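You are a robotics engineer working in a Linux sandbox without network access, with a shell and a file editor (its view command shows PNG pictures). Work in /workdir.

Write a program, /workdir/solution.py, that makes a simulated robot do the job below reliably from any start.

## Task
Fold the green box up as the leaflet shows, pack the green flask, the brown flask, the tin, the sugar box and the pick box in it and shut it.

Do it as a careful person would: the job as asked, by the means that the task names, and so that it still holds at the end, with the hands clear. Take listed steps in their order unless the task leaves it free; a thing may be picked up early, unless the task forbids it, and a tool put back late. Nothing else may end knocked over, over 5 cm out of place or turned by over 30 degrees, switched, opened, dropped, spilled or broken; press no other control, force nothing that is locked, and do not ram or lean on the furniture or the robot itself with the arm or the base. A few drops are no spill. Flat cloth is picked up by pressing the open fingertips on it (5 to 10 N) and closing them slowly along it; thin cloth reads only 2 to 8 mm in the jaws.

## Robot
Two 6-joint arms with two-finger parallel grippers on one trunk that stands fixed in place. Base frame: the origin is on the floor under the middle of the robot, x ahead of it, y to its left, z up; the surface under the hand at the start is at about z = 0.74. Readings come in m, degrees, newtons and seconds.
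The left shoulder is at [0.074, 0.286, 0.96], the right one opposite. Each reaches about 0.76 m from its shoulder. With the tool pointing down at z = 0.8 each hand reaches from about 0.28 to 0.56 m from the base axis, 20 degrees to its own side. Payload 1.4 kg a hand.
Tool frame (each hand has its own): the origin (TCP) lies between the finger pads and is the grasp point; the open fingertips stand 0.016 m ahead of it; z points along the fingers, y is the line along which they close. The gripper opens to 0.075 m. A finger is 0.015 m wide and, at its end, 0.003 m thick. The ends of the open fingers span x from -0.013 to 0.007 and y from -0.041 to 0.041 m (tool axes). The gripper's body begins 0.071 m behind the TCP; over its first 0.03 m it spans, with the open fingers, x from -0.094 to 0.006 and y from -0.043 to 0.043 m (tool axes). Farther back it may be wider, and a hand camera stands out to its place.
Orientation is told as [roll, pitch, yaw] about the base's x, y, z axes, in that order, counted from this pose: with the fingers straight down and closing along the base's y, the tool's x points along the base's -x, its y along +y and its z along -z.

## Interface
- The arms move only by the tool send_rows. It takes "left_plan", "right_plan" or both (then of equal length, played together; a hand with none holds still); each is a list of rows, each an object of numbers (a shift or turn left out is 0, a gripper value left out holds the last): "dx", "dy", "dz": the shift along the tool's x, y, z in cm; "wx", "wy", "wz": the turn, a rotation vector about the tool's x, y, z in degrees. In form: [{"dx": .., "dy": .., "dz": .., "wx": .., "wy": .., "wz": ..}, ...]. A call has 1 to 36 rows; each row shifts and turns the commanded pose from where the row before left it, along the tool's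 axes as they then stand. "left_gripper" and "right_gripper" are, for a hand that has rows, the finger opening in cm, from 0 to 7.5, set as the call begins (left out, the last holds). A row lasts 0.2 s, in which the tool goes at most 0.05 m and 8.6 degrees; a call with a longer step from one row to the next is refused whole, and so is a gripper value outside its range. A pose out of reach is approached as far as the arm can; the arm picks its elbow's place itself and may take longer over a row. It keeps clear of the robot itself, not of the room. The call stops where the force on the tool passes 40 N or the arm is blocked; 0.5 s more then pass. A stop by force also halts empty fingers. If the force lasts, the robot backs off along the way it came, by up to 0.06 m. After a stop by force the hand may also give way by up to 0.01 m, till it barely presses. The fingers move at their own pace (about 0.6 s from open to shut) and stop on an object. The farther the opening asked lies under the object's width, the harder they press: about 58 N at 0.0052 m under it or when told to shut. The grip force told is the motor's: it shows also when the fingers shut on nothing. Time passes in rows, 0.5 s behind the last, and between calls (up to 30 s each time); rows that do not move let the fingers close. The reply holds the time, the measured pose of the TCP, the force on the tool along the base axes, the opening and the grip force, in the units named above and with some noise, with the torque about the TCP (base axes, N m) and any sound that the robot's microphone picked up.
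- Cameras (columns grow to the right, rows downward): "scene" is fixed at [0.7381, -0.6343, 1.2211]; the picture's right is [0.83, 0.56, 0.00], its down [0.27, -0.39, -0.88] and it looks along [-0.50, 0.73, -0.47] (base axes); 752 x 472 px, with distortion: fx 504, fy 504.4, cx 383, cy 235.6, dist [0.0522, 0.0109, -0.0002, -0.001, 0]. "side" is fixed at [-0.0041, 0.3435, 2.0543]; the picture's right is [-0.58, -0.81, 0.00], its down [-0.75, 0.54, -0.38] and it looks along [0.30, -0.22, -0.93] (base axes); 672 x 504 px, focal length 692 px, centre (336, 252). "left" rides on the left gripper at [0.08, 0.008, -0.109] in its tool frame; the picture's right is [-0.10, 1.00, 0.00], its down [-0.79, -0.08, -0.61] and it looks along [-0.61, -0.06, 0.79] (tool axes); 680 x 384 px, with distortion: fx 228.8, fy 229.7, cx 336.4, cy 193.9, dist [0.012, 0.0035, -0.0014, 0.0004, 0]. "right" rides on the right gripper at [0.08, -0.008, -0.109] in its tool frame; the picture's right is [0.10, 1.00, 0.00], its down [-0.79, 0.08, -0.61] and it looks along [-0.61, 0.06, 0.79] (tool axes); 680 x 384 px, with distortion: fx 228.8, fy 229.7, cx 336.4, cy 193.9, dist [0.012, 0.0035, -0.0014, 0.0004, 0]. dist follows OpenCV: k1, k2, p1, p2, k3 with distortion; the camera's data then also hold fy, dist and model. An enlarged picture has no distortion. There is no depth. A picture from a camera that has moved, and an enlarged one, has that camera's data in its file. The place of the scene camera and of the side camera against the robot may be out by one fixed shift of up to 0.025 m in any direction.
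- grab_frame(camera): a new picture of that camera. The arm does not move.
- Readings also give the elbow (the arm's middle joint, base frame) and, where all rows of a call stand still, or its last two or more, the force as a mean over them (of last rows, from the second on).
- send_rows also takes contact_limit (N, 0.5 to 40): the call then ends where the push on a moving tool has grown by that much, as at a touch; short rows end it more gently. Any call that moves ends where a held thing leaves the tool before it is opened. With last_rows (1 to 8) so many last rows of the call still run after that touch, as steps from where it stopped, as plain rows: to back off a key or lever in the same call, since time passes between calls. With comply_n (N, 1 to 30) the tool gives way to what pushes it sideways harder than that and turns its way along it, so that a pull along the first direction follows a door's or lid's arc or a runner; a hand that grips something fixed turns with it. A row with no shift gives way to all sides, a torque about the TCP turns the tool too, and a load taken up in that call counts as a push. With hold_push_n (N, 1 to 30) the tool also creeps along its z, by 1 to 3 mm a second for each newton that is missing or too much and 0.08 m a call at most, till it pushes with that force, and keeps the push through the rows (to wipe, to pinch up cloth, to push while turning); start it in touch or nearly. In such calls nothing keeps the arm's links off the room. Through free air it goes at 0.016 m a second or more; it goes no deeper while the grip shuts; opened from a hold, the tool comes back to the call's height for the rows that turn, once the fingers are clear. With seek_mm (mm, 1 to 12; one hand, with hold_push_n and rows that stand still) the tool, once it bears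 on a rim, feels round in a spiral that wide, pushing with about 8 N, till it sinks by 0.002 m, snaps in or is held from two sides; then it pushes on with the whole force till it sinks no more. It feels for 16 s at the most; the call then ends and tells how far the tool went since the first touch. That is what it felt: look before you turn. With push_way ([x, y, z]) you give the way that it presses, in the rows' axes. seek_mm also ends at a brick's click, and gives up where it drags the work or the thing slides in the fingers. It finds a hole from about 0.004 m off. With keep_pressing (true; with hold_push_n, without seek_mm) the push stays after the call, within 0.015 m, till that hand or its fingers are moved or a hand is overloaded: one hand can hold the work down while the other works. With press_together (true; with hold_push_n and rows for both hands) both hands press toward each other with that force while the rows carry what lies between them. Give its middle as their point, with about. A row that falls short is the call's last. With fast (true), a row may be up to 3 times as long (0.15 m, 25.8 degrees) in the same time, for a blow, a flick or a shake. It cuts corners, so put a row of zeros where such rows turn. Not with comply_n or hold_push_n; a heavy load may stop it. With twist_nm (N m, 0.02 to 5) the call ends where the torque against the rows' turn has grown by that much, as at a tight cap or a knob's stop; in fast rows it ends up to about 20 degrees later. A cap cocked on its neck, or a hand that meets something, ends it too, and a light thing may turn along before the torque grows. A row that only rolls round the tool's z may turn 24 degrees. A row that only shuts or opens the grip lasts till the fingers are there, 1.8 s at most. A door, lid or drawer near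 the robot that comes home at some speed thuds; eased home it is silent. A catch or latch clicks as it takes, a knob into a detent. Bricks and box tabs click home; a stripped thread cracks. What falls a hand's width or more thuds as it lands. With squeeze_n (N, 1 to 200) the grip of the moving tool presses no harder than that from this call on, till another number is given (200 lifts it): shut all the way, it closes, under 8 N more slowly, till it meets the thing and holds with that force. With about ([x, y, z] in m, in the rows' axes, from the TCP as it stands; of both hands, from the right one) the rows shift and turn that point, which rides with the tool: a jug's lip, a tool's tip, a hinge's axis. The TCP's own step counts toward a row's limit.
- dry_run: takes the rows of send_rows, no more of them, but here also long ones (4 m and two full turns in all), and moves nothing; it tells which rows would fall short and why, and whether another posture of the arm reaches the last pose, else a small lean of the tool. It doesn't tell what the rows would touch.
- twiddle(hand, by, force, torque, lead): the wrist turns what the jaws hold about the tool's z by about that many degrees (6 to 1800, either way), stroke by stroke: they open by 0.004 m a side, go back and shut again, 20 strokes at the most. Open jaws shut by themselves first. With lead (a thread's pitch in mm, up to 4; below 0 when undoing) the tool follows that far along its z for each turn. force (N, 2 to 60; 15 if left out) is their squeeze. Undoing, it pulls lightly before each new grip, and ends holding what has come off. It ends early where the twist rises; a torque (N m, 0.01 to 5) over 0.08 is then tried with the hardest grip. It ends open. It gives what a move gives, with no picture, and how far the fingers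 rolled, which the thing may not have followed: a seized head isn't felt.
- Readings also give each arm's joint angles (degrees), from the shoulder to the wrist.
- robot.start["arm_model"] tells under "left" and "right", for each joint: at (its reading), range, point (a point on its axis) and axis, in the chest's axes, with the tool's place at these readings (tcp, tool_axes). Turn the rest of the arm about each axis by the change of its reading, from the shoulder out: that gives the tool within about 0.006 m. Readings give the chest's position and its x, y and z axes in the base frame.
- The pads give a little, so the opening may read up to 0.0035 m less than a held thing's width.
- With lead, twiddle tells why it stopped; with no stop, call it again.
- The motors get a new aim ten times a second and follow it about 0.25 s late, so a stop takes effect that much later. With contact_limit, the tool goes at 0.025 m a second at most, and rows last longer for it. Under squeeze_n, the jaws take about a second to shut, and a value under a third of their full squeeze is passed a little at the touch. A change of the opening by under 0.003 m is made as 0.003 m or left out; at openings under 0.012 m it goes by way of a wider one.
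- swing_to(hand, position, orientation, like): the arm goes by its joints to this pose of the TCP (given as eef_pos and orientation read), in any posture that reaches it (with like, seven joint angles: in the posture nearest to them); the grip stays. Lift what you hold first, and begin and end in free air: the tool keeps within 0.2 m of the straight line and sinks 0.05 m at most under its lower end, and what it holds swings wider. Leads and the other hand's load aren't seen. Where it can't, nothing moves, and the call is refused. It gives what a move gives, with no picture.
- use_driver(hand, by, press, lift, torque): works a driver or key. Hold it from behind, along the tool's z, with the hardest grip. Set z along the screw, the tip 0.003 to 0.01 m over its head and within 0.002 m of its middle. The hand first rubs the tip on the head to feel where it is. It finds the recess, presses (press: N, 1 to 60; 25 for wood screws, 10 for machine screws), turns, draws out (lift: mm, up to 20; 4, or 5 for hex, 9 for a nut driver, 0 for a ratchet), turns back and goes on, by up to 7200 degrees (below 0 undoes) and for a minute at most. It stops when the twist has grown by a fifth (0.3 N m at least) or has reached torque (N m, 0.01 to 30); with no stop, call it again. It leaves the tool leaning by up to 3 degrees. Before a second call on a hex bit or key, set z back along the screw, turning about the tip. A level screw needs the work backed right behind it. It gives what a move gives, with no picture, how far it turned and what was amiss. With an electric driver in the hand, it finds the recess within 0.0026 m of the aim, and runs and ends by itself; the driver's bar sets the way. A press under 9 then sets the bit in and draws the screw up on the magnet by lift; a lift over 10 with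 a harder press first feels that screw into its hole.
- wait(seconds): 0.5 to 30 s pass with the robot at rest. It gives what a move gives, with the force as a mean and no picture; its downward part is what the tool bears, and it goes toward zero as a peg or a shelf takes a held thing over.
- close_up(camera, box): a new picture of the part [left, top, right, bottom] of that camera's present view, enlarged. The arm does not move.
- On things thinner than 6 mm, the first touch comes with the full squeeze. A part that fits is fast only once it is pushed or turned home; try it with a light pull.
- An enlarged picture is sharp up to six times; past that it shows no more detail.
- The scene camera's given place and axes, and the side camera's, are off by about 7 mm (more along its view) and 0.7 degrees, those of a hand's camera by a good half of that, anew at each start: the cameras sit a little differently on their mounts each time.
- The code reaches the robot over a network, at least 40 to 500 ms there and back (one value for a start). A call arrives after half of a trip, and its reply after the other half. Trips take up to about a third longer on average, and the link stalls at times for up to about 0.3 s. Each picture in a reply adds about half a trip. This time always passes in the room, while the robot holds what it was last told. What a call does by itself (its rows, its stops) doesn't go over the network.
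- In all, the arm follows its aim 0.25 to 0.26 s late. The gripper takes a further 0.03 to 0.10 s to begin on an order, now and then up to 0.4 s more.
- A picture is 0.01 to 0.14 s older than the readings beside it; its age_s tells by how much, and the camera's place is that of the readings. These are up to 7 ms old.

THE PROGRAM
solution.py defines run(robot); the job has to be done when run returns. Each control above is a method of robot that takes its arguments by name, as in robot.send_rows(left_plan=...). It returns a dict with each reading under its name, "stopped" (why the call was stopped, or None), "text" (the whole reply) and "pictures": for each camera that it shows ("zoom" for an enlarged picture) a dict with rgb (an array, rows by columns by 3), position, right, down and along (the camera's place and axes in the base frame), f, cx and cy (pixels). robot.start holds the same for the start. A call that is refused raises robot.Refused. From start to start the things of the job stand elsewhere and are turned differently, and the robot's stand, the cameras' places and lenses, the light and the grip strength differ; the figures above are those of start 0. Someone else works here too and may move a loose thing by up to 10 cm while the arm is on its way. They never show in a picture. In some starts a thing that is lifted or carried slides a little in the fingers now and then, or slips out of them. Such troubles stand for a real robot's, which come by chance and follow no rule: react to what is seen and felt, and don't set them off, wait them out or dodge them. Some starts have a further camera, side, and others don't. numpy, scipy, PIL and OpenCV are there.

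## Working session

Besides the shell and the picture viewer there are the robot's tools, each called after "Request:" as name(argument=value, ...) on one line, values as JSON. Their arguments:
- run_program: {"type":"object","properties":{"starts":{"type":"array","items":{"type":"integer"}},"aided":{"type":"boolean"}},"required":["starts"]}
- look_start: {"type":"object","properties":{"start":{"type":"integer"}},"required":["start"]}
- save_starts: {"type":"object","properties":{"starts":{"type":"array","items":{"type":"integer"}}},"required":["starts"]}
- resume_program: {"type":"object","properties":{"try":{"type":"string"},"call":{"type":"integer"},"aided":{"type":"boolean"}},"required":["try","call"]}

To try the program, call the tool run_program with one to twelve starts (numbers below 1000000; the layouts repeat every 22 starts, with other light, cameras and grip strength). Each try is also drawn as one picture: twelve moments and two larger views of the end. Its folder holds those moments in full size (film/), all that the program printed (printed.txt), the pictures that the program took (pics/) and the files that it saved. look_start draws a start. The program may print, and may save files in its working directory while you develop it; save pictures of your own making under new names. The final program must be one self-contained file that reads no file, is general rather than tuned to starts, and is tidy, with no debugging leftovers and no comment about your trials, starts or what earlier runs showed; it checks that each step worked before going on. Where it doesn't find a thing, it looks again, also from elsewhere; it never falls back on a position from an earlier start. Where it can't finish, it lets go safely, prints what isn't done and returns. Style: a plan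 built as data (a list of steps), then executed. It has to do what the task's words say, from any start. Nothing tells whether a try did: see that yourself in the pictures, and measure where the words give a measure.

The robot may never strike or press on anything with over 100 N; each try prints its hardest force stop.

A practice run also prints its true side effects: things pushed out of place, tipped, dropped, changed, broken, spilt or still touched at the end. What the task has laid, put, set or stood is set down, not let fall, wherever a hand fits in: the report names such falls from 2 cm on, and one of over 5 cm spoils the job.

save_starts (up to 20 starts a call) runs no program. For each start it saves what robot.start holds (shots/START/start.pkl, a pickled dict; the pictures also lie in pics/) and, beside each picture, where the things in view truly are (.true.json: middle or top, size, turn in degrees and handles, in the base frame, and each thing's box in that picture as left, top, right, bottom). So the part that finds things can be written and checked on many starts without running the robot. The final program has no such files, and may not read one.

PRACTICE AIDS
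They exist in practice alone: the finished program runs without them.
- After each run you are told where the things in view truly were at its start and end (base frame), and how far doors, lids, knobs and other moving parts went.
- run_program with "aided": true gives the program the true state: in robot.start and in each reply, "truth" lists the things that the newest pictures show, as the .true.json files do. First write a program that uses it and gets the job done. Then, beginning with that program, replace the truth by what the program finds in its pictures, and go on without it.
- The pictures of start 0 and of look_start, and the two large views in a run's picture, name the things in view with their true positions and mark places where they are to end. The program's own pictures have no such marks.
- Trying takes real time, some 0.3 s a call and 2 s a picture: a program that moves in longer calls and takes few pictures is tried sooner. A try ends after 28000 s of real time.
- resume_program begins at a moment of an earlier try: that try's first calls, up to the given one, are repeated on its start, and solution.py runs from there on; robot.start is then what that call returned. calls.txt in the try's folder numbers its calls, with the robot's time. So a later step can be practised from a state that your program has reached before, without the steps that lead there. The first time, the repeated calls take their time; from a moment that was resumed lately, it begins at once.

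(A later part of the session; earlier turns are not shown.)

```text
truly, parts that move: green box right back ear turns from 90 (shut) to 0 (open) degrees: 0 at the start, -22.5 to 164.3 on the way, 89.8 at the end; green box right lid wing turns from 90 (shut) to 0 (open) degrees: 0 at the start, 0 to 153.2 on the way, 90.5 at the end; green box right side turns from 90 (shut) to 0 (open) degrees: 0 at the start, 0 to 145.8 on the way, 89.8 at the end; green box back wall turns from 90 (shut) to 0 (open) degrees: -0 at the start, -0.1 to 90.6 on the way, 87.1 at the end; green box lid turns from 90 (shut) to 0 (open) degrees: 0 at the start, -0.7 to 87.9 on the way, 85.4 at the end; green box lid flap turns from 90 (shut) to 0 (open) degrees: 0 at the start, 0 to 126.8 on the way, 91.9 at the end; green box right front ear turns from 90 (shut) to 0 (open) degrees: -0 at the start, -22.3 to 145.5 on the way, 89.6 at the end; green box front wall turns from 90 (shut) to 0 (open) degrees: -0 at the start, -0.1 to 90.7 on the way, 89.5 at the end
Trying to fold the near side up: stopped in row 8 (left hand): the force on the tool passed its limit at 40 N (the readings are from after the stop); the commanded pose is now the measured one
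Trying to shut the lid: the lid is not down
Trying to shut the lid: right hand out of reach, approached as far as the arm can: row 22 (row 22: the arm would meet the other arm; short by 0.008 m and 1.0 degrees)
Trying to shut the lid: right hand out of reach, approached as far as the arm can: row 22 (row 22: the arm would meet the other arm; short by 0.011 m and 1.0 degrees)
Trying to shut the lid: right hand out of reach, approached as far as the arm can: row 22 (row 22: the arm would meet the other arm; short by 0.012 m and 1.0 degrees)
GAVE UP at 24
far=86 near=86 top=2 FFE=85 NFE=84 NBE=85 FBE=84 top=55 top=68 front=90 NBE=98 FBE=97 FW=86 NW=91 flap=75 back=27 back=42 lid=7 back=87 lid=85 calls 637 sim 1578 real 1700

start 14: the program ran to its end; ended at 1689 s after 620 calls; force stops 0; side effects: none; picture: runs/082_start14/film.png
truly, at the start (base frame, m): green box middle [0.412, 0.144, 0.741], turned 174.0 degrees; green flask middle [0.378, -0.354, 0.758], turned -85.0 degrees; green box inside top [0.412, 0.142, 0.743], turned 174.0 degrees; brown flask middle [0.302, -0.361, 0.758], turned -85.0 degrees; tin middle [0.51, -0.299, 0.757], turned -85.0 degrees; sugar box middle [0.517, -0.389, 0.758], turned -85.0 degrees; pick box middle [0.447, -0.35, 0.757], turned -85.0 degrees; kit goods board middle [0.409, -0.353, 0.744], turned -85.0 degrees; green box right lid wing middle [0.268, -0.057, 0.741], turned to 0.0 degrees (shut 90.0, open 0.0); green box right back ear middle [0.268, 0.05, 0.741], turned to 0.0 degrees (shut 90.0, open 0.0); green box lid middle [0.39, -0.067, 0.741], turned to 0.0 degrees (shut 90.0, open 0.0); green box back wall middle [0.401, 0.036, 0.741], turned to -0.0 degrees (shut 90.0, open 0.0);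 green box right side middle [0.279, 0.157, 0.741], turned to 0.0 degrees (shut 90.0, open 0.0); green box lid flap middle [0.38, -0.165, 0.741], turned to 0.0 degrees (shut 90.0, open 0.0); green box left lid wing middle [0.511, -0.082, 0.741], turned to 0.0 degrees (shut 90.0, open 0.0); green box left back ear middle [0.533, 0.023, 0.741], turned to 0.0 degrees (shut 90.0, open 0.0)
truly, at the end (base frame, m): green box middle [0.425, 0.276, 0.741], turned -179.0 degrees; green flask middle [0.492, 0.283, 0.753], turned -89.0 degrees; green box inside top [0.425, 0.274, 0.743], turned -179.0 degrees; brown flask middle [0.441, 0.281, 0.753], turned -89.0 degrees; tin middle [0.395, 0.246, 0.752], turned -171.0 degrees; sugar box middle [0.393, 0.308, 0.753], turned -83.0 degrees; pick box middle [0.35, 0.277, 0.752], turned -89.0 degrees; green box right front ear middle [0.346, 0.352, 0.768], turned to 89.6 degrees (shut 90.0, open 0.0); green box wall top middle [0.423, 0.354, 0.794], turned to 94.3 degrees (shut 90.0, open 0.0); kit goods board middle [0.409, -0.353, 0.744], turned -85.0 degrees; green box front wall middle [0.423, 0.358, 0.768], turned to 89.5 degrees (shut 90.0, open 0.0); green box inner wall middle [0.423, 0.35, 0.768], turned to 85.0 degrees (shut 90.0, open 0.0); green box lid flap middle [0.423, 0.346, 0.766], turned to 85.0 degrees (shut 90.0, open 0.0); green box right side middle [0.318, 0.273, 0.768], turned to 89.9 degrees (shut 90.0, open 0.0); green box right lid wing middle [0.322, 0.269, 0.771], turned to 88.7 degrees (shut 90.0, open 0.0); green box lid middle [0.425, 0.269, 0.791], turned to 94.7 degrees (shut 90.0, open 0.0)
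truly, parts that move: green box right lid wing turns from 90 (shut) to 0 (open) degrees: 0 at the start, 0 to 149.6 on the way, 88.7 at the end; green box right back ear turns from 90 (shut) to 0 (open) degrees: 0 at the start, -20.7 to 171.9 on the way, 89.6 at the end; green box lid turns from 90 (shut) to 0 (open) degrees: 0 at the start, -0.8 to 94.7 on the way, 94.7 at the end; green box back wall turns from 90 (shut) to 0 (open) degrees: -0 at the start, -0.7 to 90.6 on the way, 87.8 at the end; green box right side turns from 90 (shut) to 0 (open) degrees: 0 at the start, 0 to 144.8 on the way, 89.9 at the end; green box lid flap turns from 90 (shut) to 0 (open) degrees: 0 at the start, -0.1 to 120.5 on the way, 85 at the end; green box left lid wing turns from 90 (shut) to 0 (open) degrees: 0 at the start, 0 to 151.2 on the way, 89.5 at the end; green box left back ear turns from 90 (shut) to 0 (open) degrees: 0 at the start, -21 to 161.5 on the way, 94.4 at the end
Trying to fold the near wing in: the near wing panel slips from the fingers
Trying to pack the brown flask: stopped in row 7 (left hand): the held thing left the tool; the commanded pose is now the measured one
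far=85 near=86 top=5 FFE=83 NFE=85 NBE=87 FBE=84 top=57 top=71 front=90 NBE=101 FBE=96 FW=90 NW=89 flap=71 back=27 back=43 lid=7 back=88 lid=95 calls 620 sim 1689 real 1879

start 15: the program ran to its end; ended at 771 s after 294 calls; force stops 0; side effects: none; picture: runs/082_start15/film.png
truly, at the start (base frame, m): green box middle [0.43, 0.241, 0.741], turned -180.0 degrees; green flask middle [0.496, -0.245, 0.758], turned 82.0 degrees; green box inside top [0.43, 0.239, 0.743], turned -180.0 degrees; brown flask middle [0.572, -0.256, 0.758], turned 82.0 degrees; tin middle [0.355, -0.269, 0.757], turned 82.0 degrees; sugar box middle [0.369, -0.179, 0.758], turned 82.0 degrees; pick box middle [0.428, -0.234, 0.757], turned 82.0 degrees; green box right lid wing middle [0.309, 0.026, 0.741], turned to 0.0 degrees (shut 90.0, open 0.0); green box right back ear middle [0.298, 0.133, 0.741], turned to 0.0 degrees (shut 90.0, open 0.0); green box back wall middle [0.431, 0.132, 0.741], turned to -0.0 degrees (shut 90.0, open 0.0); green box lid middle [0.431, 0.029, 0.741], turned to 0.0 degrees (shut 90.0, open 0.0); green box right side middle [0.297, 0.24, 0.741], turned to 0.0 degrees (shut 90.0, open 0.0); green box lid flap middle [0.431, -0.069, 0.741], turned to 0.0 degrees (shut 90.0, open 0.0); green box left lid wing middle [0.553, 0.026, 0.741], turned to 0.0 degrees (shut 90.0, open 0.0); green box left back ear middle [0.564, 0.133, 0.741], turned to 0.0 degrees (shut 90.0, open 0.0); green box right front ear middle [0.297, 0.348, 0.741], turned to -0.0 degrees (shut 90.0, open 0.0)
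truly, at the end (base frame, m): green box middle [0.399, 0.321, 0.741], turned 164.0 degrees; green flask middle [0.496, -0.245, 0.758], turned 82.0 degrees; green box inside top [0.398, 0.319, 0.743], turned 164.0 degrees; brown flask middle [0.572, -0.256, 0.758], turned 82.0 degrees; tin middle [0.355, -0.269, 0.757], turned 82.0 degrees; sugar box middle [0.369, -0.179, 0.758], turned 82.0 degrees; pick box middle [0.428, -0.234, 0.757], turned 82.0 degrees; green box right front ear middle [0.344, 0.421, 0.771], turned to 83.8 degrees (shut 90.0, open 0.0); green box right side middle [0.294, 0.351, 0.768], turned to 83.9 degrees (shut 90.0, open 0.0); green box inner wall middle [0.444, 0.476, 0.76], turned to 16.3 degrees (shut 90.0, open 0.0); green box wall top middle [0.437, 0.453, 0.743], turned to 21.3 degrees (shut 90.0, open 0.0); green box front wall middle [0.429, 0.425, 0.742], turned to 0.1 degrees (shut 90.0, open 0.0); kit goods board middle [0.466, -0.239, 0.744], turned 82.0 degrees; green box right back ear middle [0.299, 0.265, 0.771], turned to 83.3 degrees (shut 90.0, open 0.0); green box left front ear middle [0.498, 0.375, 0.771], turned to 86.6 degrees (shut 90.0, open 0.0); green box left side middle [0.504, 0.29, 0.768], turned to 83.7 degrees (shut 90.0, open 0.0)
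truly, parts that move: green box right lid wing turns from 90 (shut) to 0 (open) degrees: 0 at the start, 0 to 10.4 on the way, 0.4 at the end; green box right back ear turns from 90 (shut) to 0 (open) degrees: 0 at the start, -32.6 to 150.6 on the way, 83.3 at the end; green box back wall turns from 90 (shut) to 0 (open) degrees: -0 at the start, -0.1 to 65.2 on the way, 2.1 at the end; green box lid turns from 90 (shut) to 0 (open) degrees: 0 at the start, -2.6 to 8.5 on the way, -0.6 at the end; green box right side turns from 90 (shut) to 0 (open) degrees: 0 at the start, 0 to 148.6 on the way, 83.9 at the end; green box lid flap turns from 90 (shut) to 0 (open) degrees: 0 at the start, 0 to 0.8 on the way, 0.8 at the end; green box left lid wing turns from 90 (shut) to 0 (open) degrees: 0 at the start, 0 to 1.2 on the way, 1.2 at the end; green box left back ear turns from 90 (shut) to 0 (open) degrees: 0 at the start, -26.5 to 145.7 on the way, 83.7 at the end
Trying to crease the top of the front wall: stopped in row 15 (left hand): the arm was blocked; the commanded pose is now the measured one
Trying to crease the top of the front wall: stopped in row 16 (left hand): the arm was blocked; the commanded pose is now the measured one
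Trying to crease the top of the front wall: right hand out of reach, approached as far as the arm can: row 5 (row 5: the arm would meet the robot's body; short by 0.007 m and 1.0 degrees)
GAVE UP at 8
far=87 near=88 top=4 FFE=84 NFE=84 NBE=85 FBE=83 top=21 calls 294 sim 771 real 874

start 16: the program ran to its end; ended at 1625 s after 694 calls; force stops 2, the hardest at 40 N; side effects: none; picture: runs/082_start16/film.png
truly, at the start (base frame, m): green box middle [0.476, 0.214, 0.741], turned -173.0 degrees; green flask middle [0.419, -0.313, 0.758], turned -95.0 degrees; green box inside top [0.477, 0.213, 0.743], turned -173.0 degrees; brown flask middle [0.343, -0.307, 0.758], turned -95.0 degrees; tin middle [0.558, -0.281, 0.757], turned -95.0 degrees; sugar box middle [0.55, -0.371, 0.758], turned -95.0 degrees; pick box middle [0.487, -0.32, 0.757], turned -95.0 degrees; green box right back ear middle [0.358, 0.091, 0.741], turned to 0.0 degrees (shut 90.0, open 0.0); green box right lid wing middle [0.381, -0.014, 0.741], turned to 0.0 degrees (shut 90.0, open 0.0); green box right side middle [0.344, 0.198, 0.741], turned to 0.0 degrees (shut 90.0, open 0.0); green box back wall middle [0.49, 0.107, 0.741], turned to -0.0 degrees (shut 90.0, open 0.0); green box lid middle [0.502, 0.005, 0.741], turned to 0.0 degrees (shut 90.0, open 0.0); green box right front ear middle [0.331, 0.305, 0.741], turned to -0.0 degrees (shut 90.0, open 0.0); green box lid flap middle [0.514, -0.093, 0.741], turned to 0.0 degrees (shut 90.0, open 0.0); kit goods board middle [0.449, -0.317, 0.744], turned -95.0 degrees; green box front wall middle [0.463, 0.322, 0.741], turned to -0.0 degrees (shut 90.0, open 0.0)
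truly, at the end (base frame, m): green box middle [0.403, 0.275, 0.741], turned -179.0 degrees; green flask middle [0.47, 0.278, 0.753], turned 91.0 degrees; green box inside top [0.403, 0.274, 0.743], turned -179.0 degrees; brown flask middle [0.424, 0.276, 0.753], turned 90.0 degrees; tin middle [0.37, 0.309, 0.752], turned 174.0 degrees; sugar box middle [0.375, 0.244, 0.753], turned 90.0 degrees; pick box middle [0.329, 0.275, 0.752], turned 91.0 degrees; green box right front ear middle [0.324, 0.353, 0.768], turned to 89.6 degrees (shut 90.0, open 0.0); green box wall top middle [0.402, 0.354, 0.794], turned to 93.2 degrees (shut 90.0, open 0.0); green box front wall middle [0.401, 0.357, 0.768], turned to 89.5 degrees (shut 90.0, open 0.0); green box inner wall middle [0.402, 0.35, 0.768], turned to 86.1 degrees (shut 90.0, open 0.0); kit goods board middle [0.449, -0.317, 0.744], turned -95.0 degrees; green box lid flap middle [0.402, 0.346, 0.766], turned to 87.5 degrees (shut 90.0, open 0.0); green box right side middle [0.296, 0.274, 0.768], turned to 89.7 degrees (shut 90.0, open 0.0); green box right lid wing middle [0.3, 0.271, 0.771], turned to 88.1 degrees (shut 90.0, open 0.0); green box lid middle [0.403, 0.27, 0.791], turned to 92.7 degrees (shut 90.0, open 0.0)
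truly, parts that move: green box right back ear turns from 90 (shut) to 0 (open) degrees: 0 at the start, -15.8 to 157.1 on the way, 90.9 at the end; green box right lid wing turns from 90 (shut) to 0 (open) degrees: 0 at the start, 0 to 143.4 on the way, 88.1 at the end; green box right side turns from 90 (shut) to 0 (open) degrees: 0 at the start, 0 to 143.1 on the way, 89.7 at the end; green box back wall turns from 90 (shut) to 0 (open) degrees: -0 at the start, -0.7 to 90.5 on the way, 89.8 at the end; green box lid turns from 90 (shut) to 0 (open) degrees: 0 at the start, -0.8 to 93.7 on the way, 92.7 at the end; green box right front ear turns from 90 (shut) to 0 (open) degrees: -0 at the start, -15.6 to 146.3 on the way, 89.6 at the end; green box lid flap turns from 90 (shut) to 0 (open) degrees: 0 at the start, 0 to 121.9 on the way, 87.5 at the end; green box front wall turns from 90 (shut) to 0 (open) degrees: -0 at the start, -0.1 to 91.3 on the way, 89.5 at the end
Trying to fold the near side up: stopped in row 6 (left hand): the force on the tool passed its limit at 40 N (the readings are from after the stop); the commanded pose is now the measured one
Trying to fold the near side up: stopped in row 4 (left hand): the force on the tool passed its limit at 40 N (the readings are from after the stop); the commanded pose is now the measured one
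far=84 near=85 top=2 FFE=83 NFE=86 NBE=86 FBE=84 top=55 top=68 front=90 NBE=93 FBE=96 FW=84 NW=85 flap=72 back=27 back=42 lid=7 back=90 lid=93 calls 694 sim 1625 real 1788

start 17: the program ran to its end; ended at 1477 s after 620 calls; force stops 0; side effects: none; picture: runs/082_start17/film.png
truly, at the start (base frame, m): green box middle [0.424, 0.205, 0.741], turned 178.0 degrees; green flask middle [0.501, -0.313, 0.758], turned 116.0 degrees; green box inside top [0.424, 0.204, 0.743], turned 178.0 degrees; brown flask middle [0.569, -0.279, 0.758], turned 116.0 degrees; tin middle [0.399, -0.413, 0.757], turned 116.0 degrees; sugar box middle [0.359, -0.332, 0.758], turned 116.0 degrees; pick box middle [0.439, -0.343, 0.757], turned 116.0 degrees; green box right lid wing middle [0.296, -0.006, 0.741], turned to 0.0 degrees (shut 90.0, open 0.0); green box right back ear middle [0.288, 0.102, 0.741], turned to 0.0 degrees (shut 90.0, open 0.0); green box lid middle [0.418, -0.006, 0.741], turned to 0.0 degrees (shut 90.0, open 0.0); green box back wall middle [0.421, 0.097, 0.741], turned to -0.0 degrees (shut 90.0, open 0.0); green box right side middle [0.291, 0.209, 0.741], turned to 0.0 degrees (shut 90.0, open 0.0); green box lid flap middle [0.415, -0.104, 0.741], turned to 0.0 degrees (shut 90.0, open 0.0); kit goods board middle [0.473, -0.326, 0.744], turned 116.0 degrees; green box left lid wing middle [0.541, -0.013, 0.741], turned to 0.0 degrees (shut 90.0, open 0.0); green box right front ear middle [0.295, 0.317, 0.741], turned to -0.0 degrees (shut 90.0, open 0.0)
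truly, at the end (base frame, m): green box middle [0.429, 0.277, 0.741], turned -179.0 degrees; green flask middle [0.496, 0.278, 0.753], turned 90.0 degrees; green box inside top [0.429, 0.275, 0.743], turned -179.0 degrees; brown flask middle [0.45, 0.274, 0.753], turned 93.0 degrees; tin middle [0.399, 0.31, 0.752], turned 29.0 degrees; sugar box middle [0.402, 0.245, 0.753], turned 89.0 degrees; pick box middle [0.355, 0.271, 0.752], turned 90.0 degrees; green box right front ear middle [0.351, 0.354, 0.768], turned to 89.6 degrees (shut 90.0, open 0.0); green box wall top middle [0.428, 0.355, 0.794], turned to 94.2 degrees (shut 90.0, open 0.0); green box front wall middle [0.428, 0.358, 0.768], turned to 89.5 degrees (shut 90.0, open 0.0); green box inner wall middle [0.428, 0.351, 0.768], turned to 85.0 degrees (shut 90.0, open 0.0); green box lid flap middle [0.428, 0.347, 0.77], turned to 86.4 degrees (shut 90.0, open 0.0); kit goods board middle [0.473, -0.326, 0.744], turned 116.0 degrees; green box right side middle [0.323, 0.275, 0.768], turned to 89.9 degrees (shut 90.0, open 0.0); green box right lid wing middle [0.329, 0.271, 0.773], turned to 94.9 degrees (shut 90.0, open 0.0); green box lid middle [0.429, 0.27, 0.793], turned to 93.3 degrees (shut 90.0, open 0.0)
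truly, parts that move: green box right lid wing turns from 90 (shut) to 0 (open) degrees: 0 at the start, 0 to 159.6 on the way, 94.9 at the end; green box right back ear turns from 90 (shut) to 0 (open) degrees: 0 at the start, -25.4 to 162.7 on the way, 89.6 at the end; green box lid turns from 90 (shut) to 0 (open) degrees: 0 at the start, -0.7 to 94.5 on the way, 93.3 at the end; green box back wall turns from 90 (shut) to 0 (open) degrees: -0 at the start, -0.1 to 90.6 on the way, 87.7 at the end; green box right side turns from 90 (shut) to 0 (open) degrees: 0 at the start, 0 to 146.2 on the way, 89.9 at the end; green box lid flap turns from 90 (shut) to 0 (open) degrees: 0 at the start, -0.1 to 120.1 on the way, 86.4 at the end; green box left lid wing turns from 90 (shut) to 0 (open) degrees: 0 at the start, 0 to 151.1 on the way, 90.1 at the end; green box right front ear turns from 90 (shut) to 0 (open) degrees: -0 at the start, -25.1 to 145.7 on the way, 89.6 at the end
far=85 near=86 top=4 FFE=85 NFE=85 NBE=85 FBE=83 top=55 top=71 front=90 NBE=96 FBE=96 FW=90 NW=95 flap=71 back=27 back=42 lid=7 back=88 lid=93 calls 620 sim 1477 real 1649

start 18: the program ran to its end; ended at 872 s after 325 calls; force stops 0; side effects: none; picture: runs/082_start18/film.png
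truly, at the start (base frame, m): green box middle [0.457, 0.21, 0.741], turned 172.0 degrees; green flask middle [0.523, -0.322, 0.758], turned 101.0 degrees; green box inside top [0.457, 0.209, 0.743], turned 172.0 degrees; brown flask middle [0.598, -0.307, 0.758], turned 101.0 degrees; tin middle [0.399, -0.392, 0.757], turned 101.0 degrees; sugar box middle [0.381, -0.304, 0.758], turned 101.0 degrees; pick box middle [0.456, -0.335, 0.757], turned 101.0 degrees; green box right lid wing middle [0.306, 0.014, 0.741], turned to 0.0 degrees (shut 90.0, open 0.0); green box right back ear middle [0.31, 0.122, 0.741], turned to 0.0 degrees (shut 90.0, open 0.0); green box lid middle [0.428, 0.001, 0.741], turned to 0.0 degrees (shut 90.0, open 0.0); green box lid flap middle [0.415, -0.097, 0.741], turned to 0.0 degrees (shut 90.0, open 0.0); green box back wall middle [0.442, 0.103, 0.741], turned to -0.0 degrees (shut 90.0, open 0.0); green box right side middle [0.325, 0.228, 0.741], turned to 0.0 degrees (shut 90.0, open 0.0); green box left lid wing middle [0.549, -0.019, 0.741], turned to 0.0 degrees (shut 90.0, open 0.0); green box left back ear middle [0.574, 0.086, 0.741], turned to 0.0 degrees (shut 90.0, open 0.0); green box right front ear middle [0.34, 0.335, 0.741], turned to -0.0 degrees (shut 90.0, open 0.0)
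truly, at the end (base frame, m): green box middle [0.418, 0.34, 0.741], turned 168.0 degrees; green flask middle [0.523, -0.322, 0.758], turned 101.0 degrees; green box inside top [0.417, 0.338, 0.743], turned 168.0 degrees; brown flask middle [0.598, -0.307, 0.758], turned 101.0 degrees; tin middle [0.399, -0.392, 0.757], turned 101.0 degrees; sugar box middle [0.381, -0.304, 0.758], turned 101.0 degrees; pick box middle [0.456, -0.335, 0.757], turned 101.0 degrees; green box right front ear middle [0.356, 0.436, 0.771], turned to 84.9 degrees (shut 90.0, open 0.0); green box right side middle [0.31, 0.363, 0.768], turned to 82.9 degrees (shut 90.0, open 0.0); green box inner wall middle [0.448, 0.483, 0.798], turned to 2.8 degrees (shut 90.0, open 0.0); green box wall top middle [0.444, 0.462, 0.777], turned to 3.9 degrees (shut 90.0, open 0.0); green box front wall middle [0.439, 0.44, 0.758], turned to 39.0 degrees (shut 90.0, open 0.0); green box right back ear middle [0.322, 0.278, 0.771], turned to 84.7 degrees (shut 90.0, open 0.0); kit goods board middle [0.493, -0.327, 0.744], turned 101.0 degrees; green box left front ear middle [0.513, 0.402, 0.771], turned to 85.5 degrees (shut 90.0, open 0.0); green box left side middle [0.525, 0.317, 0.768], turned to 83.8 degrees (shut 90.0, open 0.0)
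truly, parts that move: green box right lid wing turns from 90 (shut) to 0 (open) degrees: 0 at the start, 0 to 9.2 on the way, 1 at the end; green box right back ear turns from 90 (shut) to 0 (open) degrees: 0 at the start, -21.4 to 148 on the way, 84.7 at the end; green box lid turns from 90 (shut) to 0 (open) degrees: 0 at the start, -2.9 to 9.5 on the way, -1.2 at the end; green box lid flap turns from 90 (shut) to 0 (open) degrees: 0 at the start, 0 to 1 on the way, 1 at the end; green box back wall turns from 90 (shut) to 0 (open) degrees: -0 at the start, -0.7 to 12 on the way, 2.7 at the end; green box right side turns from 90 (shut) to 0 (open) degrees: 0 at the start, 0 to 145.1 on the way, 82.9 at the end; green box left lid wing turns from 90 (shut) to 0 (open) degrees: 0 at the start, 0 to 0.3 on the way, 0.3 at the end; green box left back ear turns from 90 (shut) to 0 (open) degrees: 0 at the start, -22 to 147.8 on the way, 84.2 at the end
Trying to crease the top of the front wall: stopped in row 15 (left hand): the arm was blocked; the commanded pose is now the measured one
Trying to crease the top of the front wall: the box is not to be seen
Trying to crease the top of the front wall: the left hand does not reach so far
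GAVE UP at 8
far=85 near=86 top=0 FFE=84 NFE=85 NBE=87 FBE=85 top=4 calls 325 sim 872 real 965

start 19: the program ran to its end; ended at 654 s after 256 calls; force stops 0; side effects: none; picture: runs/082_start19/film.png
truly, at the start (base frame, m): green box middle [0.464, 0.143, 0.741], turned 178.0 degrees; green flask middle [0.367, -0.294, 0.758], turned -89.0 degrees; green box inside top [0.464, 0.141, 0.743], turned 178.0 degrees; brown flask middle [0.291, -0.296, 0.758], turned -89.0 degrees; tin middle [0.502, -0.246, 0.757], turned -89.0 degrees; sugar box middle [0.505, -0.336, 0.758], turned -89.0 degrees; pick box middle [0.436, -0.293, 0.757], turned -89.0 degrees; green box right back ear middle [0.328, 0.039, 0.741], turned to 0.0 degrees (shut 90.0, open 0.0); kit goods board middle [0.398, -0.294, 0.744], turned -89.0 degrees; green box right lid wing middle [0.336, -0.068, 0.741], turned to 0.0 degrees (shut 90.0, open 0.0); green box right side middle [0.331, 0.147, 0.741], turned to 0.0 degrees (shut 90.0, open 0.0); green box back wall middle [0.461, 0.035, 0.741], turned to -0.0 degrees (shut 90.0, open 0.0); green box lid middle [0.458, -0.068, 0.741], turned to 0.0 degrees (shut 90.0, open 0.0); green box lid flap middle [0.456, -0.167, 0.741], turned to 0.0 degrees (shut 90.0, open 0.0); green box right front ear middle [0.334, 0.254, 0.741], turned to -0.0 degrees (shut 90.0, open 0.0); green box front wall middle [0.467, 0.251, 0.741], turned to -0.0 degrees (shut 90.0, open 0.0)
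truly, at the end (base frame, m): green box middle [0.418, 0.337, 0.742], turned 164.0 degrees; green flask middle [0.367, -0.294, 0.758], turned -89.0 degrees; green box inside top [0.417, 0.335, 0.743], turned 164.0 degrees; brown flask middle [0.291, -0.296, 0.758], turned -89.0 degrees; tin middle [0.502, -0.246, 0.757], turned -89.0 degrees; sugar box middle [0.505, -0.336, 0.758], turned -89.0 degrees; pick box middle [0.436, -0.293, 0.757], turned -89.0 degrees; green box right front ear middle [0.363, 0.435, 0.77], turned to 86.0 degrees (shut 90.0, open 0.0); green box right side middle [0.313, 0.366, 0.768], turned to 86.1 degrees (shut 90.0, open 0.0); kit goods board middle [0.398, -0.294, 0.744], turned -89.0 degrees; green box inner wall middle [0.461, 0.492, 0.76], turned to 14.2 degrees (shut 90.0, open 0.0); green box front wall middle [0.447, 0.441, 0.742], turned to -0.0 degrees (shut 90.0, open 0.0); green box wall top middle [0.455, 0.469, 0.743], turned to 22.9 degrees (shut 90.0, open 0.0); green box right back ear middle [0.32, 0.281, 0.77], turned to 85.5 degrees (shut 90.0, open 0.0); green box left front ear middle [0.517, 0.393, 0.771], turned to 84.8 degrees (shut 90.0, open 0.0); green box back wall middle [0.389, 0.234, 0.75], turned to 17.7 degrees (shut 90.0, open 0.0)
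truly, parts that move: green box right back ear turns from 90 (shut) to 0 (open) degrees: 0 at the start, -35.9 to 149.4 on the way, 85.5 at the end; green box right lid wing turns from 90 (shut) to 0 (open) degrees: 0 at the start, 0 to 9.1 on the way, 0.8 at the end; green box right side turns from 90 (shut) to 0 (open) degrees: 0 at the start, 0 to 149.5 on the way, 86.1 at the end; green box back wall turns from 90 (shut) to 0 (open) degrees: -0 at the start, -0.2 to 64.5 on the way, 17.7 at the end; green box lid turns from 90 (shut) to 0 (open) degrees: 0 at the start, -2.6 to 8.8 on the way, -1.5 at the end; green box lid flap turns from 90 (shut) to 0 (open) degrees: 0 at the start, 0 to 0.8 on the way, 0.8 at the end; green box right front ear turns from 90 (shut) to 0 (open) degrees: -0 at the start, -35.6 to 148 on the way, 86 at the end; green box front wall turns from 90 (shut) to 0 (open) degrees: -0 at the start, -0.9 to 8.8 on the way, -0 at the end
Trying to crease the top of the front wall: stopped in row 15 (left hand): the arm was blocked; the commanded pose is now the measured one
Trying to crease the top of the front wall: stopped in row 16 (left hand): the arm was blocked; the commanded pose is now the measured one
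Trying to crease the top of the front wall: right hand out of reach, approached as far as the arm can: row 5 (row 5: the arm would meet the robot's body; short by 0.023 m and 4.0 degrees)
GAVE UP at 8
far=85 near=88 top=4 FFE=86 NFE=87 NBE=86 FBE=83 top=23 calls 256 sim 654 real 769

start 20: the program ran to its end; ended at 1676 s after 634 calls; force stops 1, the hardest at 57 N; side effects: none; picture: runs/082_start20/film.png
truly, at the start (base frame, m): green box middle [0.484, 0.241, 0.741], turned 176.0 degrees; green flask middle [0.427, -0.189, 0.758], turned -90.0 degrees; green box inside top [0.484, 0.239, 0.743], turned 176.0 degrees; brown flask middle [0.351, -0.189, 0.758], turned -90.0 degrees; tin middle [0.563, -0.145, 0.757], turned -90.0 degrees; sugar box middle [0.563, -0.235, 0.758], turned -90.0 degrees; pick box middle [0.496, -0.19, 0.757], turned -90.0 degrees; green box right back ear middle [0.344, 0.143, 0.741], turned to 0.0 degrees (shut 90.0, open 0.0); green box right lid wing middle [0.347, 0.035, 0.741], turned to 0.0 degrees (shut 90.0, open 0.0); green box right side middle [0.351, 0.25, 0.741], turned to 0.0 degrees (shut 90.0, open 0.0); green box lid middle [0.469, 0.03, 0.741], turned to 0.0 degrees (shut 90.0, open 0.0); green box back wall middle [0.476, 0.133, 0.741], turned to -0.0 degrees (shut 90.0, open 0.0); green box lid flap middle [0.462, -0.068, 0.741], turned to 0.0 degrees (shut 90.0, open 0.0); green box right front ear middle [0.359, 0.357, 0.741], turned to -0.0 degrees (shut 90.0, open 0.0); kit goods board middle [0.458, -0.19, 0.744], turned -90.0 degrees; green box left lid wing middle [0.591, 0.018, 0.741], turned to 0.0 degrees (shut 90.0, open 0.0)
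truly, at the end (base frame, m): green box middle [0.43, 0.275, 0.741], turned -179.0 degrees; green flask middle [0.497, 0.275, 0.753], turned 91.0 degrees; green box inside top [0.43, 0.273, 0.743], turned -179.0 degrees; brown flask middle [0.451, 0.275, 0.753], turned 87.0 degrees; tin middle [0.398, 0.309, 0.752], turned 179.0 degrees; sugar box middle [0.4, 0.243, 0.753], turned -92.0 degrees; pick box middle [0.354, 0.275, 0.752], turned 91.0 degrees; green box right front ear middle [0.352, 0.353, 0.768], turned to 89.6 degrees (shut 90.0, open 0.0); green box wall top middle [0.429, 0.354, 0.794], turned to 94.6 degrees (shut 90.0, open 0.0); green box front wall middle [0.429, 0.357, 0.768], turned to 89.5 degrees (shut 90.0, open 0.0); green box inner wall middle [0.429, 0.35, 0.768], turned to 84.7 degrees (shut 90.0, open 0.0); green box lid flap middle [0.429, 0.345, 0.767], turned to 85.7 degrees (shut 90.0, open 0.0); green box right side middle [0.323, 0.274, 0.768], turned to 90.1 degrees (shut 90.0, open 0.0); green box right lid wing middle [0.327, 0.269, 0.771], turned to 88.6 degrees (shut 90.0, open 0.0); kit goods board middle [0.458, -0.19, 0.744], turned -90.0 degrees; green box lid middle [0.43, 0.268, 0.792], turned to 94.1 degrees (shut 90.0, open 0.0)
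truly, parts that move: green box right back ear turns from 90 (shut) to 0 (open) degrees: 0 at the start, -26.9 to 170 on the way, 90 at the end; green box right lid wing turns from 90 (shut) to 0 (open) degrees: 0 at the start, 0 to 149.1 on the way, 88.6 at the end; green box right side turns from 90 (shut) to 0 (open) degrees: 0 at the start, 0 to 147 on the way, 90.1 at the end; green box lid turns from 90 (shut) to 0 (open) degrees: 0 at the start, -0.7 to 94.5 on the way, 94.1 at the end; green box back wall turns from 90 (shut) to 0 (open) degrees: -0 at the start, -1.3 to 90.6 on the way, 87.8 at the end; green box lid flap turns from 90 (shut) to 0 (open) degrees: 0 at the start, 0 to 116.9 on the way, 85.7 at the end; green box right front ear turns from 90 (shut) to 0 (open) degrees: -0 at the start, -26.7 to 145.3 on the way, 89.6 at the end; green box left lid wing turns from 90 (shut) to 0 (open) degrees: 0 at the start, 0 to 154 on the way, 91.6 at the end
Trying to fold the near wing in: stopped in row 2 (left hand): the force on the tool passed its limit at 57 N (the readings are from after the stop); the commanded pose is now the measured one
far=86 near=87 top=5 FFE=86 NFE=85 NBE=85 FBE=83 top=64 top=72 front=90 NBE=101 FBE=96 FW=92 NW=89 flap=69 back=26 back=43 lid=7 back=88 lid=94 calls 634 sim 1676 real 1838

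start 21: the program ran to its end; ended at 681 s after 233 calls; force stops 0; side effects: none; picture: runs/082_start21/film.png
truly, at the start (base frame, m): green box middle [0.446, 0.202, 0.741], turned 180.0 degrees; green flask middle [0.516, -0.304, 0.758], turned 109.0 degrees; green box inside top [0.446, 0.2, 0.743], turned 180.0 degrees; brown flask middle [0.588, -0.279, 0.758], turned 109.0 degrees; tin middle [0.402, -0.39, 0.757], turned 109.0 degrees; sugar box middle [0.373, -0.305, 0.758], turned 109.0 degrees; pick box middle [0.451, -0.326, 0.757], turned 109.0 degrees; green box right back ear middle [0.312, 0.095, 0.741], turned to 0.0 degrees (shut 90.0, open 0.0); green box right lid wing middle [0.322, -0.012, 0.741], turned to 0.0 degrees (shut 90.0, open 0.0); green box right side middle [0.312, 0.203, 0.741], turned to 0.0 degrees (shut 90.0, open 0.0); green box back wall middle [0.445, 0.094, 0.741], turned to -0.0 degrees (shut 90.0, open 0.0); green box lid middle [0.445, -0.009, 0.741], turned to 0.0 degrees (shut 90.0, open 0.0); kit goods board middle [0.487, -0.313, 0.744], turned 109.0 degrees; green box lid flap middle [0.444, -0.108, 0.741], turned to 0.0 degrees (shut 90.0, open 0.0); green box right front ear middle [0.313, 0.31, 0.741], turned to -0.0 degrees (shut 90.0, open 0.0); green box front wall middle [0.446, 0.31, 0.741], turned to -0.0 degrees (shut 90.0, open 0.0)
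truly, at the end (base frame, m): green box middle [0.454, 0.422, 0.742], turned 159.0 degrees; green flask middle [0.516, -0.304, 0.758], turned 109.0 degrees; green box inside top [0.453, 0.42, 0.743], turned 159.0 degrees; brown flask middle [0.588, -0.279, 0.758], turned 109.0 degrees; tin middle [0.402, -0.39, 0.757], turned 109.0 degrees; sugar box middle [0.373, -0.305, 0.758], turned 109.0 degrees; pick box middle [0.451, -0.326, 0.757], turned 109.0 degrees; green box right side middle [0.352, 0.461, 0.768], turned to 84.8 degrees (shut 90.0, open 0.0); green box right back ear middle [0.351, 0.375, 0.771], turned to 84.6 degrees (shut 90.0, open 0.0); green box right front ear middle [0.408, 0.526, 0.771], turned to 84.4 degrees (shut 90.0, open 0.0); green box right lid wing middle [0.267, 0.275, 0.793], turned to 0.3 degrees (shut 90.0, open 0.0); kit goods board middle [0.487, -0.313, 0.744], turned 109.0 degrees; green box back wall middle [0.416, 0.323, 0.752], turned to 23.8 degrees (shut 90.0, open 0.0); green box front wall middle [0.493, 0.523, 0.742], turned to -0.0 degrees (shut 90.0, open 0.0); green box lid middle [0.382, 0.234, 0.791], turned to -2.1 degrees (shut 90.0, open 0.0); green box wall top middle [0.503, 0.551, 0.743], turned to 22.3 degrees (shut 90.0, open 0.0)
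truly, parts that move: green box right back ear turns from 90 (shut) to 0 (open) degrees: 0 at the start, -26.2 to 146.7 on the way, 84.6 at the end; green box right lid wing turns from 90 (shut) to 0 (open) degrees: 0 at the start, 0 to 13.8 on the way, 0.3 at the end; green box right side turns from 90 (shut) to 0 (open) degrees: 0 at the start, 0 to 146.7 on the way, 84.8 at the end; green box back wall turns from 90 (shut) to 0 (open) degrees: -0 at the start, -0.2 to 24.5 on the way, 23.8 at the end; green box lid turns from 90 (shut) to 0 (open) degrees: 0 at the start, -2.2 to 8.2 on the way, -2.1 at the end; green box lid flap turns from 90 (shut) to 0 (open) degrees: 0 at the start, 0 to 0.7 on the way, 0.6 at the end; green box right front ear turns from 90 (shut) to 0 (open) degrees: -0 at the start, -25.9 to 144.8 on the way, 84.4 at the end; green box front wall turns from 90 (shut) to 0 (open) degrees: -0 at the start, -0.1 to 8.7 on the way, -0 at the end
Trying to crease the top of the front wall: stopped in row 15 (left hand): the arm was blocked; the commanded pose is now the measured one
Trying to crease the top of the front wall: the box has been moved
Trying to crease the top of the front wall: the left hand does not reach so far
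GAVE UP at 8
far=86 near=87 top=11 FFE=86 NFE=85 NBE=86 FBE=83 top=22 calls 233 sim 681 real 782

start 9: the program ran to its end; ended at 1638 s after 672 calls; force stops 2, the hardest at 40 N; side effects: none; picture: runs/082_start9/film.png
truly, at the start (base frame, m): green box middle [0.418, 0.164, 0.741], turned 170.0 degrees; green flask middle [0.414, -0.409, 0.758], turned 8.0 degrees; green box inside top [0.417, 0.162, 0.743], turned 170.0 degrees; brown flask middle [0.426, -0.484, 0.758], turned 8.0 degrees; tin middle [0.351, -0.281, 0.757], turned 8.0 degrees; sugar box middle [0.44, -0.267, 0.758], turned 8.0 degrees; pick box middle [0.405, -0.34, 0.757], turned 8.0 degrees; green box right lid wing middle [0.261, -0.027, 0.741], turned to 0.0 degrees (shut 90.0, open 0.0); green box right back ear middle [0.269, 0.08, 0.741], turned to 0.0 degrees (shut 90.0, open 0.0); green box lid middle [0.382, -0.044, 0.741], turned to 0.0 degrees (shut 90.0, open 0.0); kit goods board middle [0.411, -0.378, 0.744], turned 8.0 degrees; green box lid flap middle [0.366, -0.141, 0.741], turned to 0.0 degrees (shut 90.0, open 0.0); green box back wall middle [0.4, 0.057, 0.741], turned to -0.0 degrees (shut 90.0, open 0.0); green box right side middle [0.286, 0.186, 0.741], turned to 0.0 degrees (shut 90.0, open 0.0); green box left lid wing middle [0.502, -0.068, 0.741], turned to 0.0 degrees (shut 90.0, open 0.0); green box left back ear middle [0.531, 0.036, 0.741], turned to 0.0 degrees (shut 90.0, open 0.0)
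truly, at the end (base frame, m): green box middle [0.404, 0.273, 0.741], turned -179.0 degrees; green flask middle [0.472, 0.275, 0.753], turned -90.0 degrees; green box inside top [0.404, 0.271, 0.743], turned -179.0 degrees; tin middle [0.379, 0.24, 0.752], turned -79.0 degrees; sugar box middle [0.37, 0.307, 0.753], turned -89.0 degrees; pick box middle [0.331, 0.269, 0.752], turned -89.0 degrees; green box right front ear middle [0.325, 0.35, 0.768], turned to 89.6 degrees (shut 90.0, open 0.0); green box wall top middle [0.403, 0.352, 0.794], turned to 94.5 degrees (shut 90.0, open 0.0); green box front wall middle [0.403, 0.355, 0.768], turned to 89.5 degrees (shut 90.0, open 0.0); green box inner wall middle [0.403, 0.348, 0.768], turned to 84.7 degrees (shut 90.0, open 0.0); green box lid flap middle [0.403, 0.343, 0.767], turned to 85.4 degrees (shut 90.0, open 0.0); kit goods board middle [0.411, -0.378, 0.744], turned 8.0 degrees; green box right side middle [0.297, 0.271, 0.768], turned to 89.7 degrees (shut 90.0, open 0.0); green box right lid wing middle [0.304, 0.267, 0.771], turned to 94.6 degrees (shut 90.0, open 0.0); green box lid middle [0.404, 0.266, 0.792], turned to 94.3 degrees (shut 90.0, open 0.0); green box left front ear middle [0.48, 0.353, 0.768], turned to 89.6 degrees (shut 90.0, open 0.0)
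truly, parts that move: green box right lid wing turns from 90 (shut) to 0 (open) degrees: 0 at the start, 0 to 158.9 on the way, 94.6 at the end; green box right back ear turns from 90 (shut) to 0 (open) degrees: 0 at the start, -20 to 159.1 on the way, 89.5 at the end; green box lid turns from 90 (shut) to 0 (open) degrees: 0 at the start, -0.7 to 94.7 on the way, 94.3 at the end; green box lid flap turns from 90 (shut) to 0 (open) degrees: 0 at the start, 0 to 123.4 on the way, 85.4 at the end; green box back wall turns from 90 (shut) to 0 (open) degrees: -0 at the start, -0.1 to 90.6 on the way, 87.8 at the end; green box right side turns from 90 (shut) to 0 (open) degrees: 0 at the start, 0 to 144.4 on the way, 89.7 at the end; green box left lid wing turns from 90 (shut) to 0 (open) degrees: 0 at the start, 0 to 154.2 on the way, 91.8 at the end; green box left back ear turns from 90 (shut) to 0 (open) degrees: 0 at the start, -26.9 to 161.8 on the way, 94.6 at the end
Trying to roll the front wall in and lock it: stopped in row 13 (left hand): the force on the tool passed its limit at 40 N (the readings are from after the stop); the commanded pose is now the measured one
Trying to roll the front wall in and lock it: stopped in row 2 (left hand): the force on the tool passed its limit at 40 N (the readings are from after the stop); the commanded pose is now the measured one
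Trying to pack the sugar box: the fingers do not get round the sugar box
far=87 near=85 top=7 FFE=86 NFE=87 NBE=85 FBE=84 top=56 top=75 front=90 NBE=95 FBE=96 FW=92 NW=95 flap=73 back=26 back=43 lid=8 back=88 lid=94 calls 672 sim 1638 real 1833
```

```bash
cd /workdir; for s in 11 15 18 12; do echo == $s; awk '/STEP 3 /{f=1} /STEP 4 /{f=0} f && /pinch|LOOK.*top/' runs/082_start$s/trace.txt | tail -5 | cut -c1-130;  awk '/STEP 8 /{f=1} f' runs/082_start$s/trace.txt | head -19 | cut -c1-130; done
```

```text
== 11
137 pinch L -28 145 -2 e -3 -1 -2 F -1 -6 -19 w63/11 box -2 -1 0   
138 pinch L -28 124 -1 e -3 -2 -3 F -0 -7 -19 w63/9 box -2 -1 0 top=4 inner=4  
139 pinch L -26 127 -4 e -1 1 -6 F -0 -10 -16 w53/9 box -2 -2 0 top=30 inner=16  
140 pinch L -24 165 41 e 1 6 -0 F -0 -1 -1 w75/0 box -2 -2 0 top=11 inner=1  
143 survey LOOK n171 s0.81 c0.98 k2 top:12~3.5/11 B 414 347 -0 box -5 -1 1  
193 run STEP 8 crease the top of the front wall
194 approach L -26 191 25 e -1 3 -2 F 0 -0 0 w30/0 box 1 -2 -1   
195 approach LOOK n190 s0.84 c0.95 k1 B 422 348 0 box -9 -1 0  
196 approach L -20 196 24 e 5 8 -3 F -1 -1 0 w30/0 box -9 -1 0   
197 settle L -21 195 24 e 4 7 -4 F -1 -1 0 w30/0 box -9 -1 0   
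198 settle L -22 191 22 e 3 3 -5 F -1 -0 2 w30/0 box -9 -1 0   
199 crease_top L -24 145 3 e 1 1 3 F -0 -5 -6 w30/1 box -9 -1 0 t3 front=6 top=20 inner=8  
200 crease_top L -24 134 0 e 1 -8 0 F -1 -4 -8 w13/6 box -9 -1 0 front=9 top=31 inner=13  
201 crease_top L -23 131 5 e 2 -6 4 F -1 0 -10 w9/38 box -9 -1 0 top=47 inner=5  
202 crease_top L -27 126 76 e -2 -11 -1 F -0 2 -0 w24/2 box -9 -4 0 t16 lid=8 front=6 top=33 inner=8  
203 survey L -48 -12 213 e 22 18 3 F -2 -3 -2 w2/53 box -24 -50 4 t70 lid=0 top=19 inner=1  
204 survey BADLOOK n135 s0.50 c0.84 k10 top:107~1.5/19 B 422 348 0 box -24 -50 4 t70  t70 
205 survey L 44 7 215 e 44 -23 5 F - w10/44 box 55 -83 -32 t58 NW=13 lid=9 front=4 top=29 inner=7  stopped in row 15 (left hand): 
206 back_off L 37 13 215 e -7 7 -0 F 0 -2 -0 w30/0 box 24 -56 -22 t9 NW=0 NBE=85 lid=-2 back=19 inner=4  
207 park L -125 147 213 e -3 25 15 F 3 -2 -11 w30/0 box 24 -56 -22 t9   
208 anchor L -135 124 200 e -13 2 2 F 2 -1 -0 w30/0 box 24 -56 -22 t9   
209 back_off R -50 -275 66 e 4 1 -9 F -1 -2 8 w20/0 box 24 -55 -22   
210 park R -98 -645 206 e -4 3 -3 F -2 0 1 w20/0 box 24 -55 -22 front=1 top=22  
211 anchor R -100 -652 211 e -6 -4 3 F -0 1 -2 w20/0 box 24 -55 -22   
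== 15
132 pinch L -24 144 1 e 1 -1 1 F -0 -6 -20 w65/12 box -5 -0 0   
133 pinch L -25 123 1 e -0 -3 -0 F -0 -7 -20 w65/10 box -5 -0 0 top=4 inner=4  
134 pinch L -22 127 -1 e 3 1 -3 F -1 -8 -17 w53/8 box -5 -0 0 top=15 inner=36  
135 pinch L -27 163 41 e -2 4 -1 F -0 -1 2 w74/0 box -5 -0 0 top=4 inner=15  
138 survey LOOK n176 s0.83 c0.97 k2 top:20~3.8/4 B 425 345 1 box 1 2 0  
188 run STEP 8 crease the top of the front wall
189 approach L -27 190 22 e -2 2 -5 F 0 0 4 w30/0 box 0 1 0   
190 approach LOOK n187 s0.79 c0.96 k1 B 425 345 1 box 0 1 0  
191 approach L -26 191 23 e -1 3 -5 F 0 0 3 w30/0 box 0 1 0   
192 settle L -23 191 26 e 2 3 -1 F -0 -0 2 w30/0 box 0 1 0   
193 settle L -25 188 28 e 0 0 1 F 0 0 0 w30/0 box 0 1 0   
194 crease_top L -19 146 4 e 6 2 4 F -0 -3 -2 w30/1 box 0 1 0 t3 back=2 front=6 top=10 inner=24  
195 crease_top L -19 137 5 e 6 -5 5 F - w14/0 box 0 1 0 top=26 inner=20  stopped in row 4 (left hand): the held thing left the too
196 crease_top L -20 136 2 e 5 -6 2 F -1 -4 -9 w14/0 box 0 1 0   
197 crease_top L -20 133 5 e 5 -4 3 F -1 -0 -11 w9/40 box 0 1 0 back=0 top=48 inner=12  
198 crease_top L -23 136 76 e 2 -1 -0 F -0 0 0 w24/0 box 0 -2 0 t13 back=6 lid=7 front=3 top=25 inner=18  
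199 survey L -40 2 224 e 30 32 14 F -3 -6 -8 w2/56 box -12 -42 3 t65 back=65 lid=0 front=7 top=18 inner=9  
200 survey BADLOOK n54 s0.27 c0.94 k10 top:55~2.8/18 B 425 345 1 box -12 -42 3 t65  t65 
201 survey L 60 21 220 e 60 -9 10 F - w15/51 box 60 -69 -26 t52 NW=6 lid=8 front=3 top=26 inner=20  stopped in row 15 (left hand):
202 back_off L 49 25 218 e -12 4 -2 F 1 -1 -0 w35/0 box 56 -47 -24 t10 NW=1 NBE=83 back=15 lid=-2 inner=17  
203 park L -128 151 214 e -5 24 16 F 3 -3 -12 w35/0 box 56 -47 -24 t10   
204 anchor L -135 130 201 e -12 3 3 F 2 -1 -1 w35/0 box 56 -47 -24 t10   
205 back_off R -41 -264 65 e 4 0 -3 F -1 -1 4 w20/0 box 56 -46 -24 back=17  
206 park R -111 -642 211 e -3 1 3 F -1 0 -1 w20/0 box 56 -46 -24 front=1 top=22  
== 18
136 pinch L -24 146 2 e 1 0 2 F -0 -6 -20 w61/9 box -1 -0 -1   
137 pinch L -24 126 2 e 1 -0 1 F -0 -7 -22 w61/9 box -1 -0 -1 top=4 inner=4  
138 pinch L -22 129 -2 e 3 3 -3 F 0 -9 -17 w50/9 box -1 -1 -1 top=12 inner=36  
139 pinch L -23 165 41 e 2 6 -0 F -0 -1 0 w75/0 box -1 -1 -1 top=0 inner=14  
142 survey LOOK n172 s0.86 c0.99 k2 top:12~3.3/0 B 430 345 -1 box -4 -1 1  
191 run STEP 8 crease the top of the front wall
192 approach L -27 190 25 e -2 3 -2 F 0 -1 -2 w30/0 box 1 1 -0   
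193 approach LOOK n179 s0.87 c0.97 k1 B 428 343 -0 box -2 1 -0  
194 approach L -25 190 27 e 0 3 0 F 0 -0 -0 w30/0 box -2 1 -0   
195 crease_top L -19 180 4 e 6 36 4 F -0 -10 -9 w31/3 box -2 1 -0 top=2  
196 crease_top L -19 175 10 e 6 33 10 F 0 -10 -14 w15/10 box -1 -1 -0 inner=24  
197 crease_top L -18 169 17 e 7 32 16 F -0 -7 -19 w11/34 box -1 -1 -0 inner=30  
198 crease_top L -19 144 80 e 6 7 4 F -1 -1 -3 w25/0 box -1 -3 -0 t12 lid=6 back=6 front=6 top=7 inner=21  
199 survey L -50 -5 215 e 20 25 5 F -2 -5 -1 w2/59 box -24 -21 4 t47 front=74 top=-2 inner=-22 FFE=87  
200 survey BADLOOK n32 s0.19 c0.90 k10 top:9~14.9/-2 B 428 343 -0 box -24 -21 4 t48  t48 
201 survey L 46 19 220 e 46 -11 10 F - w16/57 box 59 -61 -23 t41 NW=9 lid=9 front=40 top=7 inner=11  stopped in row 15 (left hand)
202 back_off L 42 21 219 e -4 2 -0 F 0 -0 0 w36/0 box 23 -53 -11 NW=0 NBE=85 lid=-3 back=8 top=4 inner=2  
203 park L -131 142 205 e -3 15 7 F 2 -2 -6 w36/0 box 23 -53 -11   
204 anchor L -138 129 201 e -10 2 2 F 2 -1 -1 w36/0 box 23 -53 -11   
205 back_off R -45 -272 63 e 3 0 -4 F -1 -0 1 w20/0 box 23 -54 -11   
206 park R -98 -642 207 e -1 0 -1 F -0 0 1 w20/0 box 23 -54 -11 front=35  
207 anchor R -102 -645 208 e -5 -2 -1 F 0 1 1 w20/0 box 23 -54 -11   
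208 survey L -70 -30 209 e -0 -0 -1 F -0 0 1 w0/46 box 23 -54 -11   
209 survey LOOK n230 s0.79 c0.96 k10 top:14~11.5/4 B 447 289 -11 box 4 -0 -0  
== 12
133 pinch L -24 145 1 e 1 -1 1 F -0 -6 -20 w63/7 box 1 -3 -0   
134 pinch L -25 124 2 e -0 -2 0 F -0 -7 -21 w62/10 box 1 -3 -0 top=4 inner=4  
135 pinch L -24 128 -2 e 1 2 -4 F 0 -10 -18 w52/12 box 1 -3 -0 top=17 inner=31  
136 pinch L -23 165 42 e 2 6 1 F -0 -1 -1 w75/0 box 1 -3 -0 top=4 inner=11  
139 survey LOOK n172 s0.83 c0.96 k2 top:17~3.7/4 B 433 343 4 box 2 1 -0  
190 run STEP 8 crease the top of the front wall
191 approach L -28 190 25 e -3 3 -2 F 0 -1 0 w30/0 box 1 -1 -1   
192 approach LOOK n187 s0.76 c0.95 k1 B 431 345 5 box -0 -1 -1  
193 approach L -26 189 26 e -1 1 -1 F 0 0 2 w30/0 box -0 -1 -1   
194 crease_top L -18 148 4 e 7 4 4 F -1 -4 -3 w30/2 box -0 -1 -1 t2 front=6 top=11 inner=20  
195 crease_top L -19 138 2 e 6 -4 2 F -1 -5 -10 w12/3 box -0 -1 -1 top=18 inner=28  
196 crease_top L -20 136 4 e 5 -1 3 F -1 -1 -11 w6/46 box -0 -1 -1 front=3 top=53 inner=7  
197 crease_top L -19 135 4 e 6 -2 3 F -0 -0 -7 w3/51 box -0 -1 -1 front=1 top=95 inner=23  
198 crease_top L -19 135 4 e 6 -2 2 F -0 0 -8 w3/51 box -0 -1 -1 top=98  
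199 crease_top L -24 138 5 e 1 1 -1 F -0 -0 3 w24/1 box -0 -1 -1 top=55 inner=14 FFE=83  
200 crease_top L -26 140 77 e -1 3 1 F -0 -0 2 w24/0 box -0 -1 -1   
201 survey L -72 -32 213 e -2 -2 3 F -0 0 -1 w0/40 box -0 -1 -1   
202 survey LOOK n263 s0.96 c0.95 k2 top:59~2.9/55 B 430 345 5 box 1 -0 -1  
202 mark CK 9
202 run STEP 9 bend the inner wall over
203 approach L -30 139 52 e -5 2 1 F 1 -0 2 w75/0 box 1 -0 -1   
204 approach LOOK n169 s0.88 c0.94 k1 B 430 347 5 box 1 -3 -1  
205 approach L -26 139 51 e -1 3 -0 F 0 -0 1 w75/0 box 1 -3 -1   
206 settle L -24 138 51 e 1 1 0 F -0 -0 -0 w75/0 box 1 -3 -1   
```

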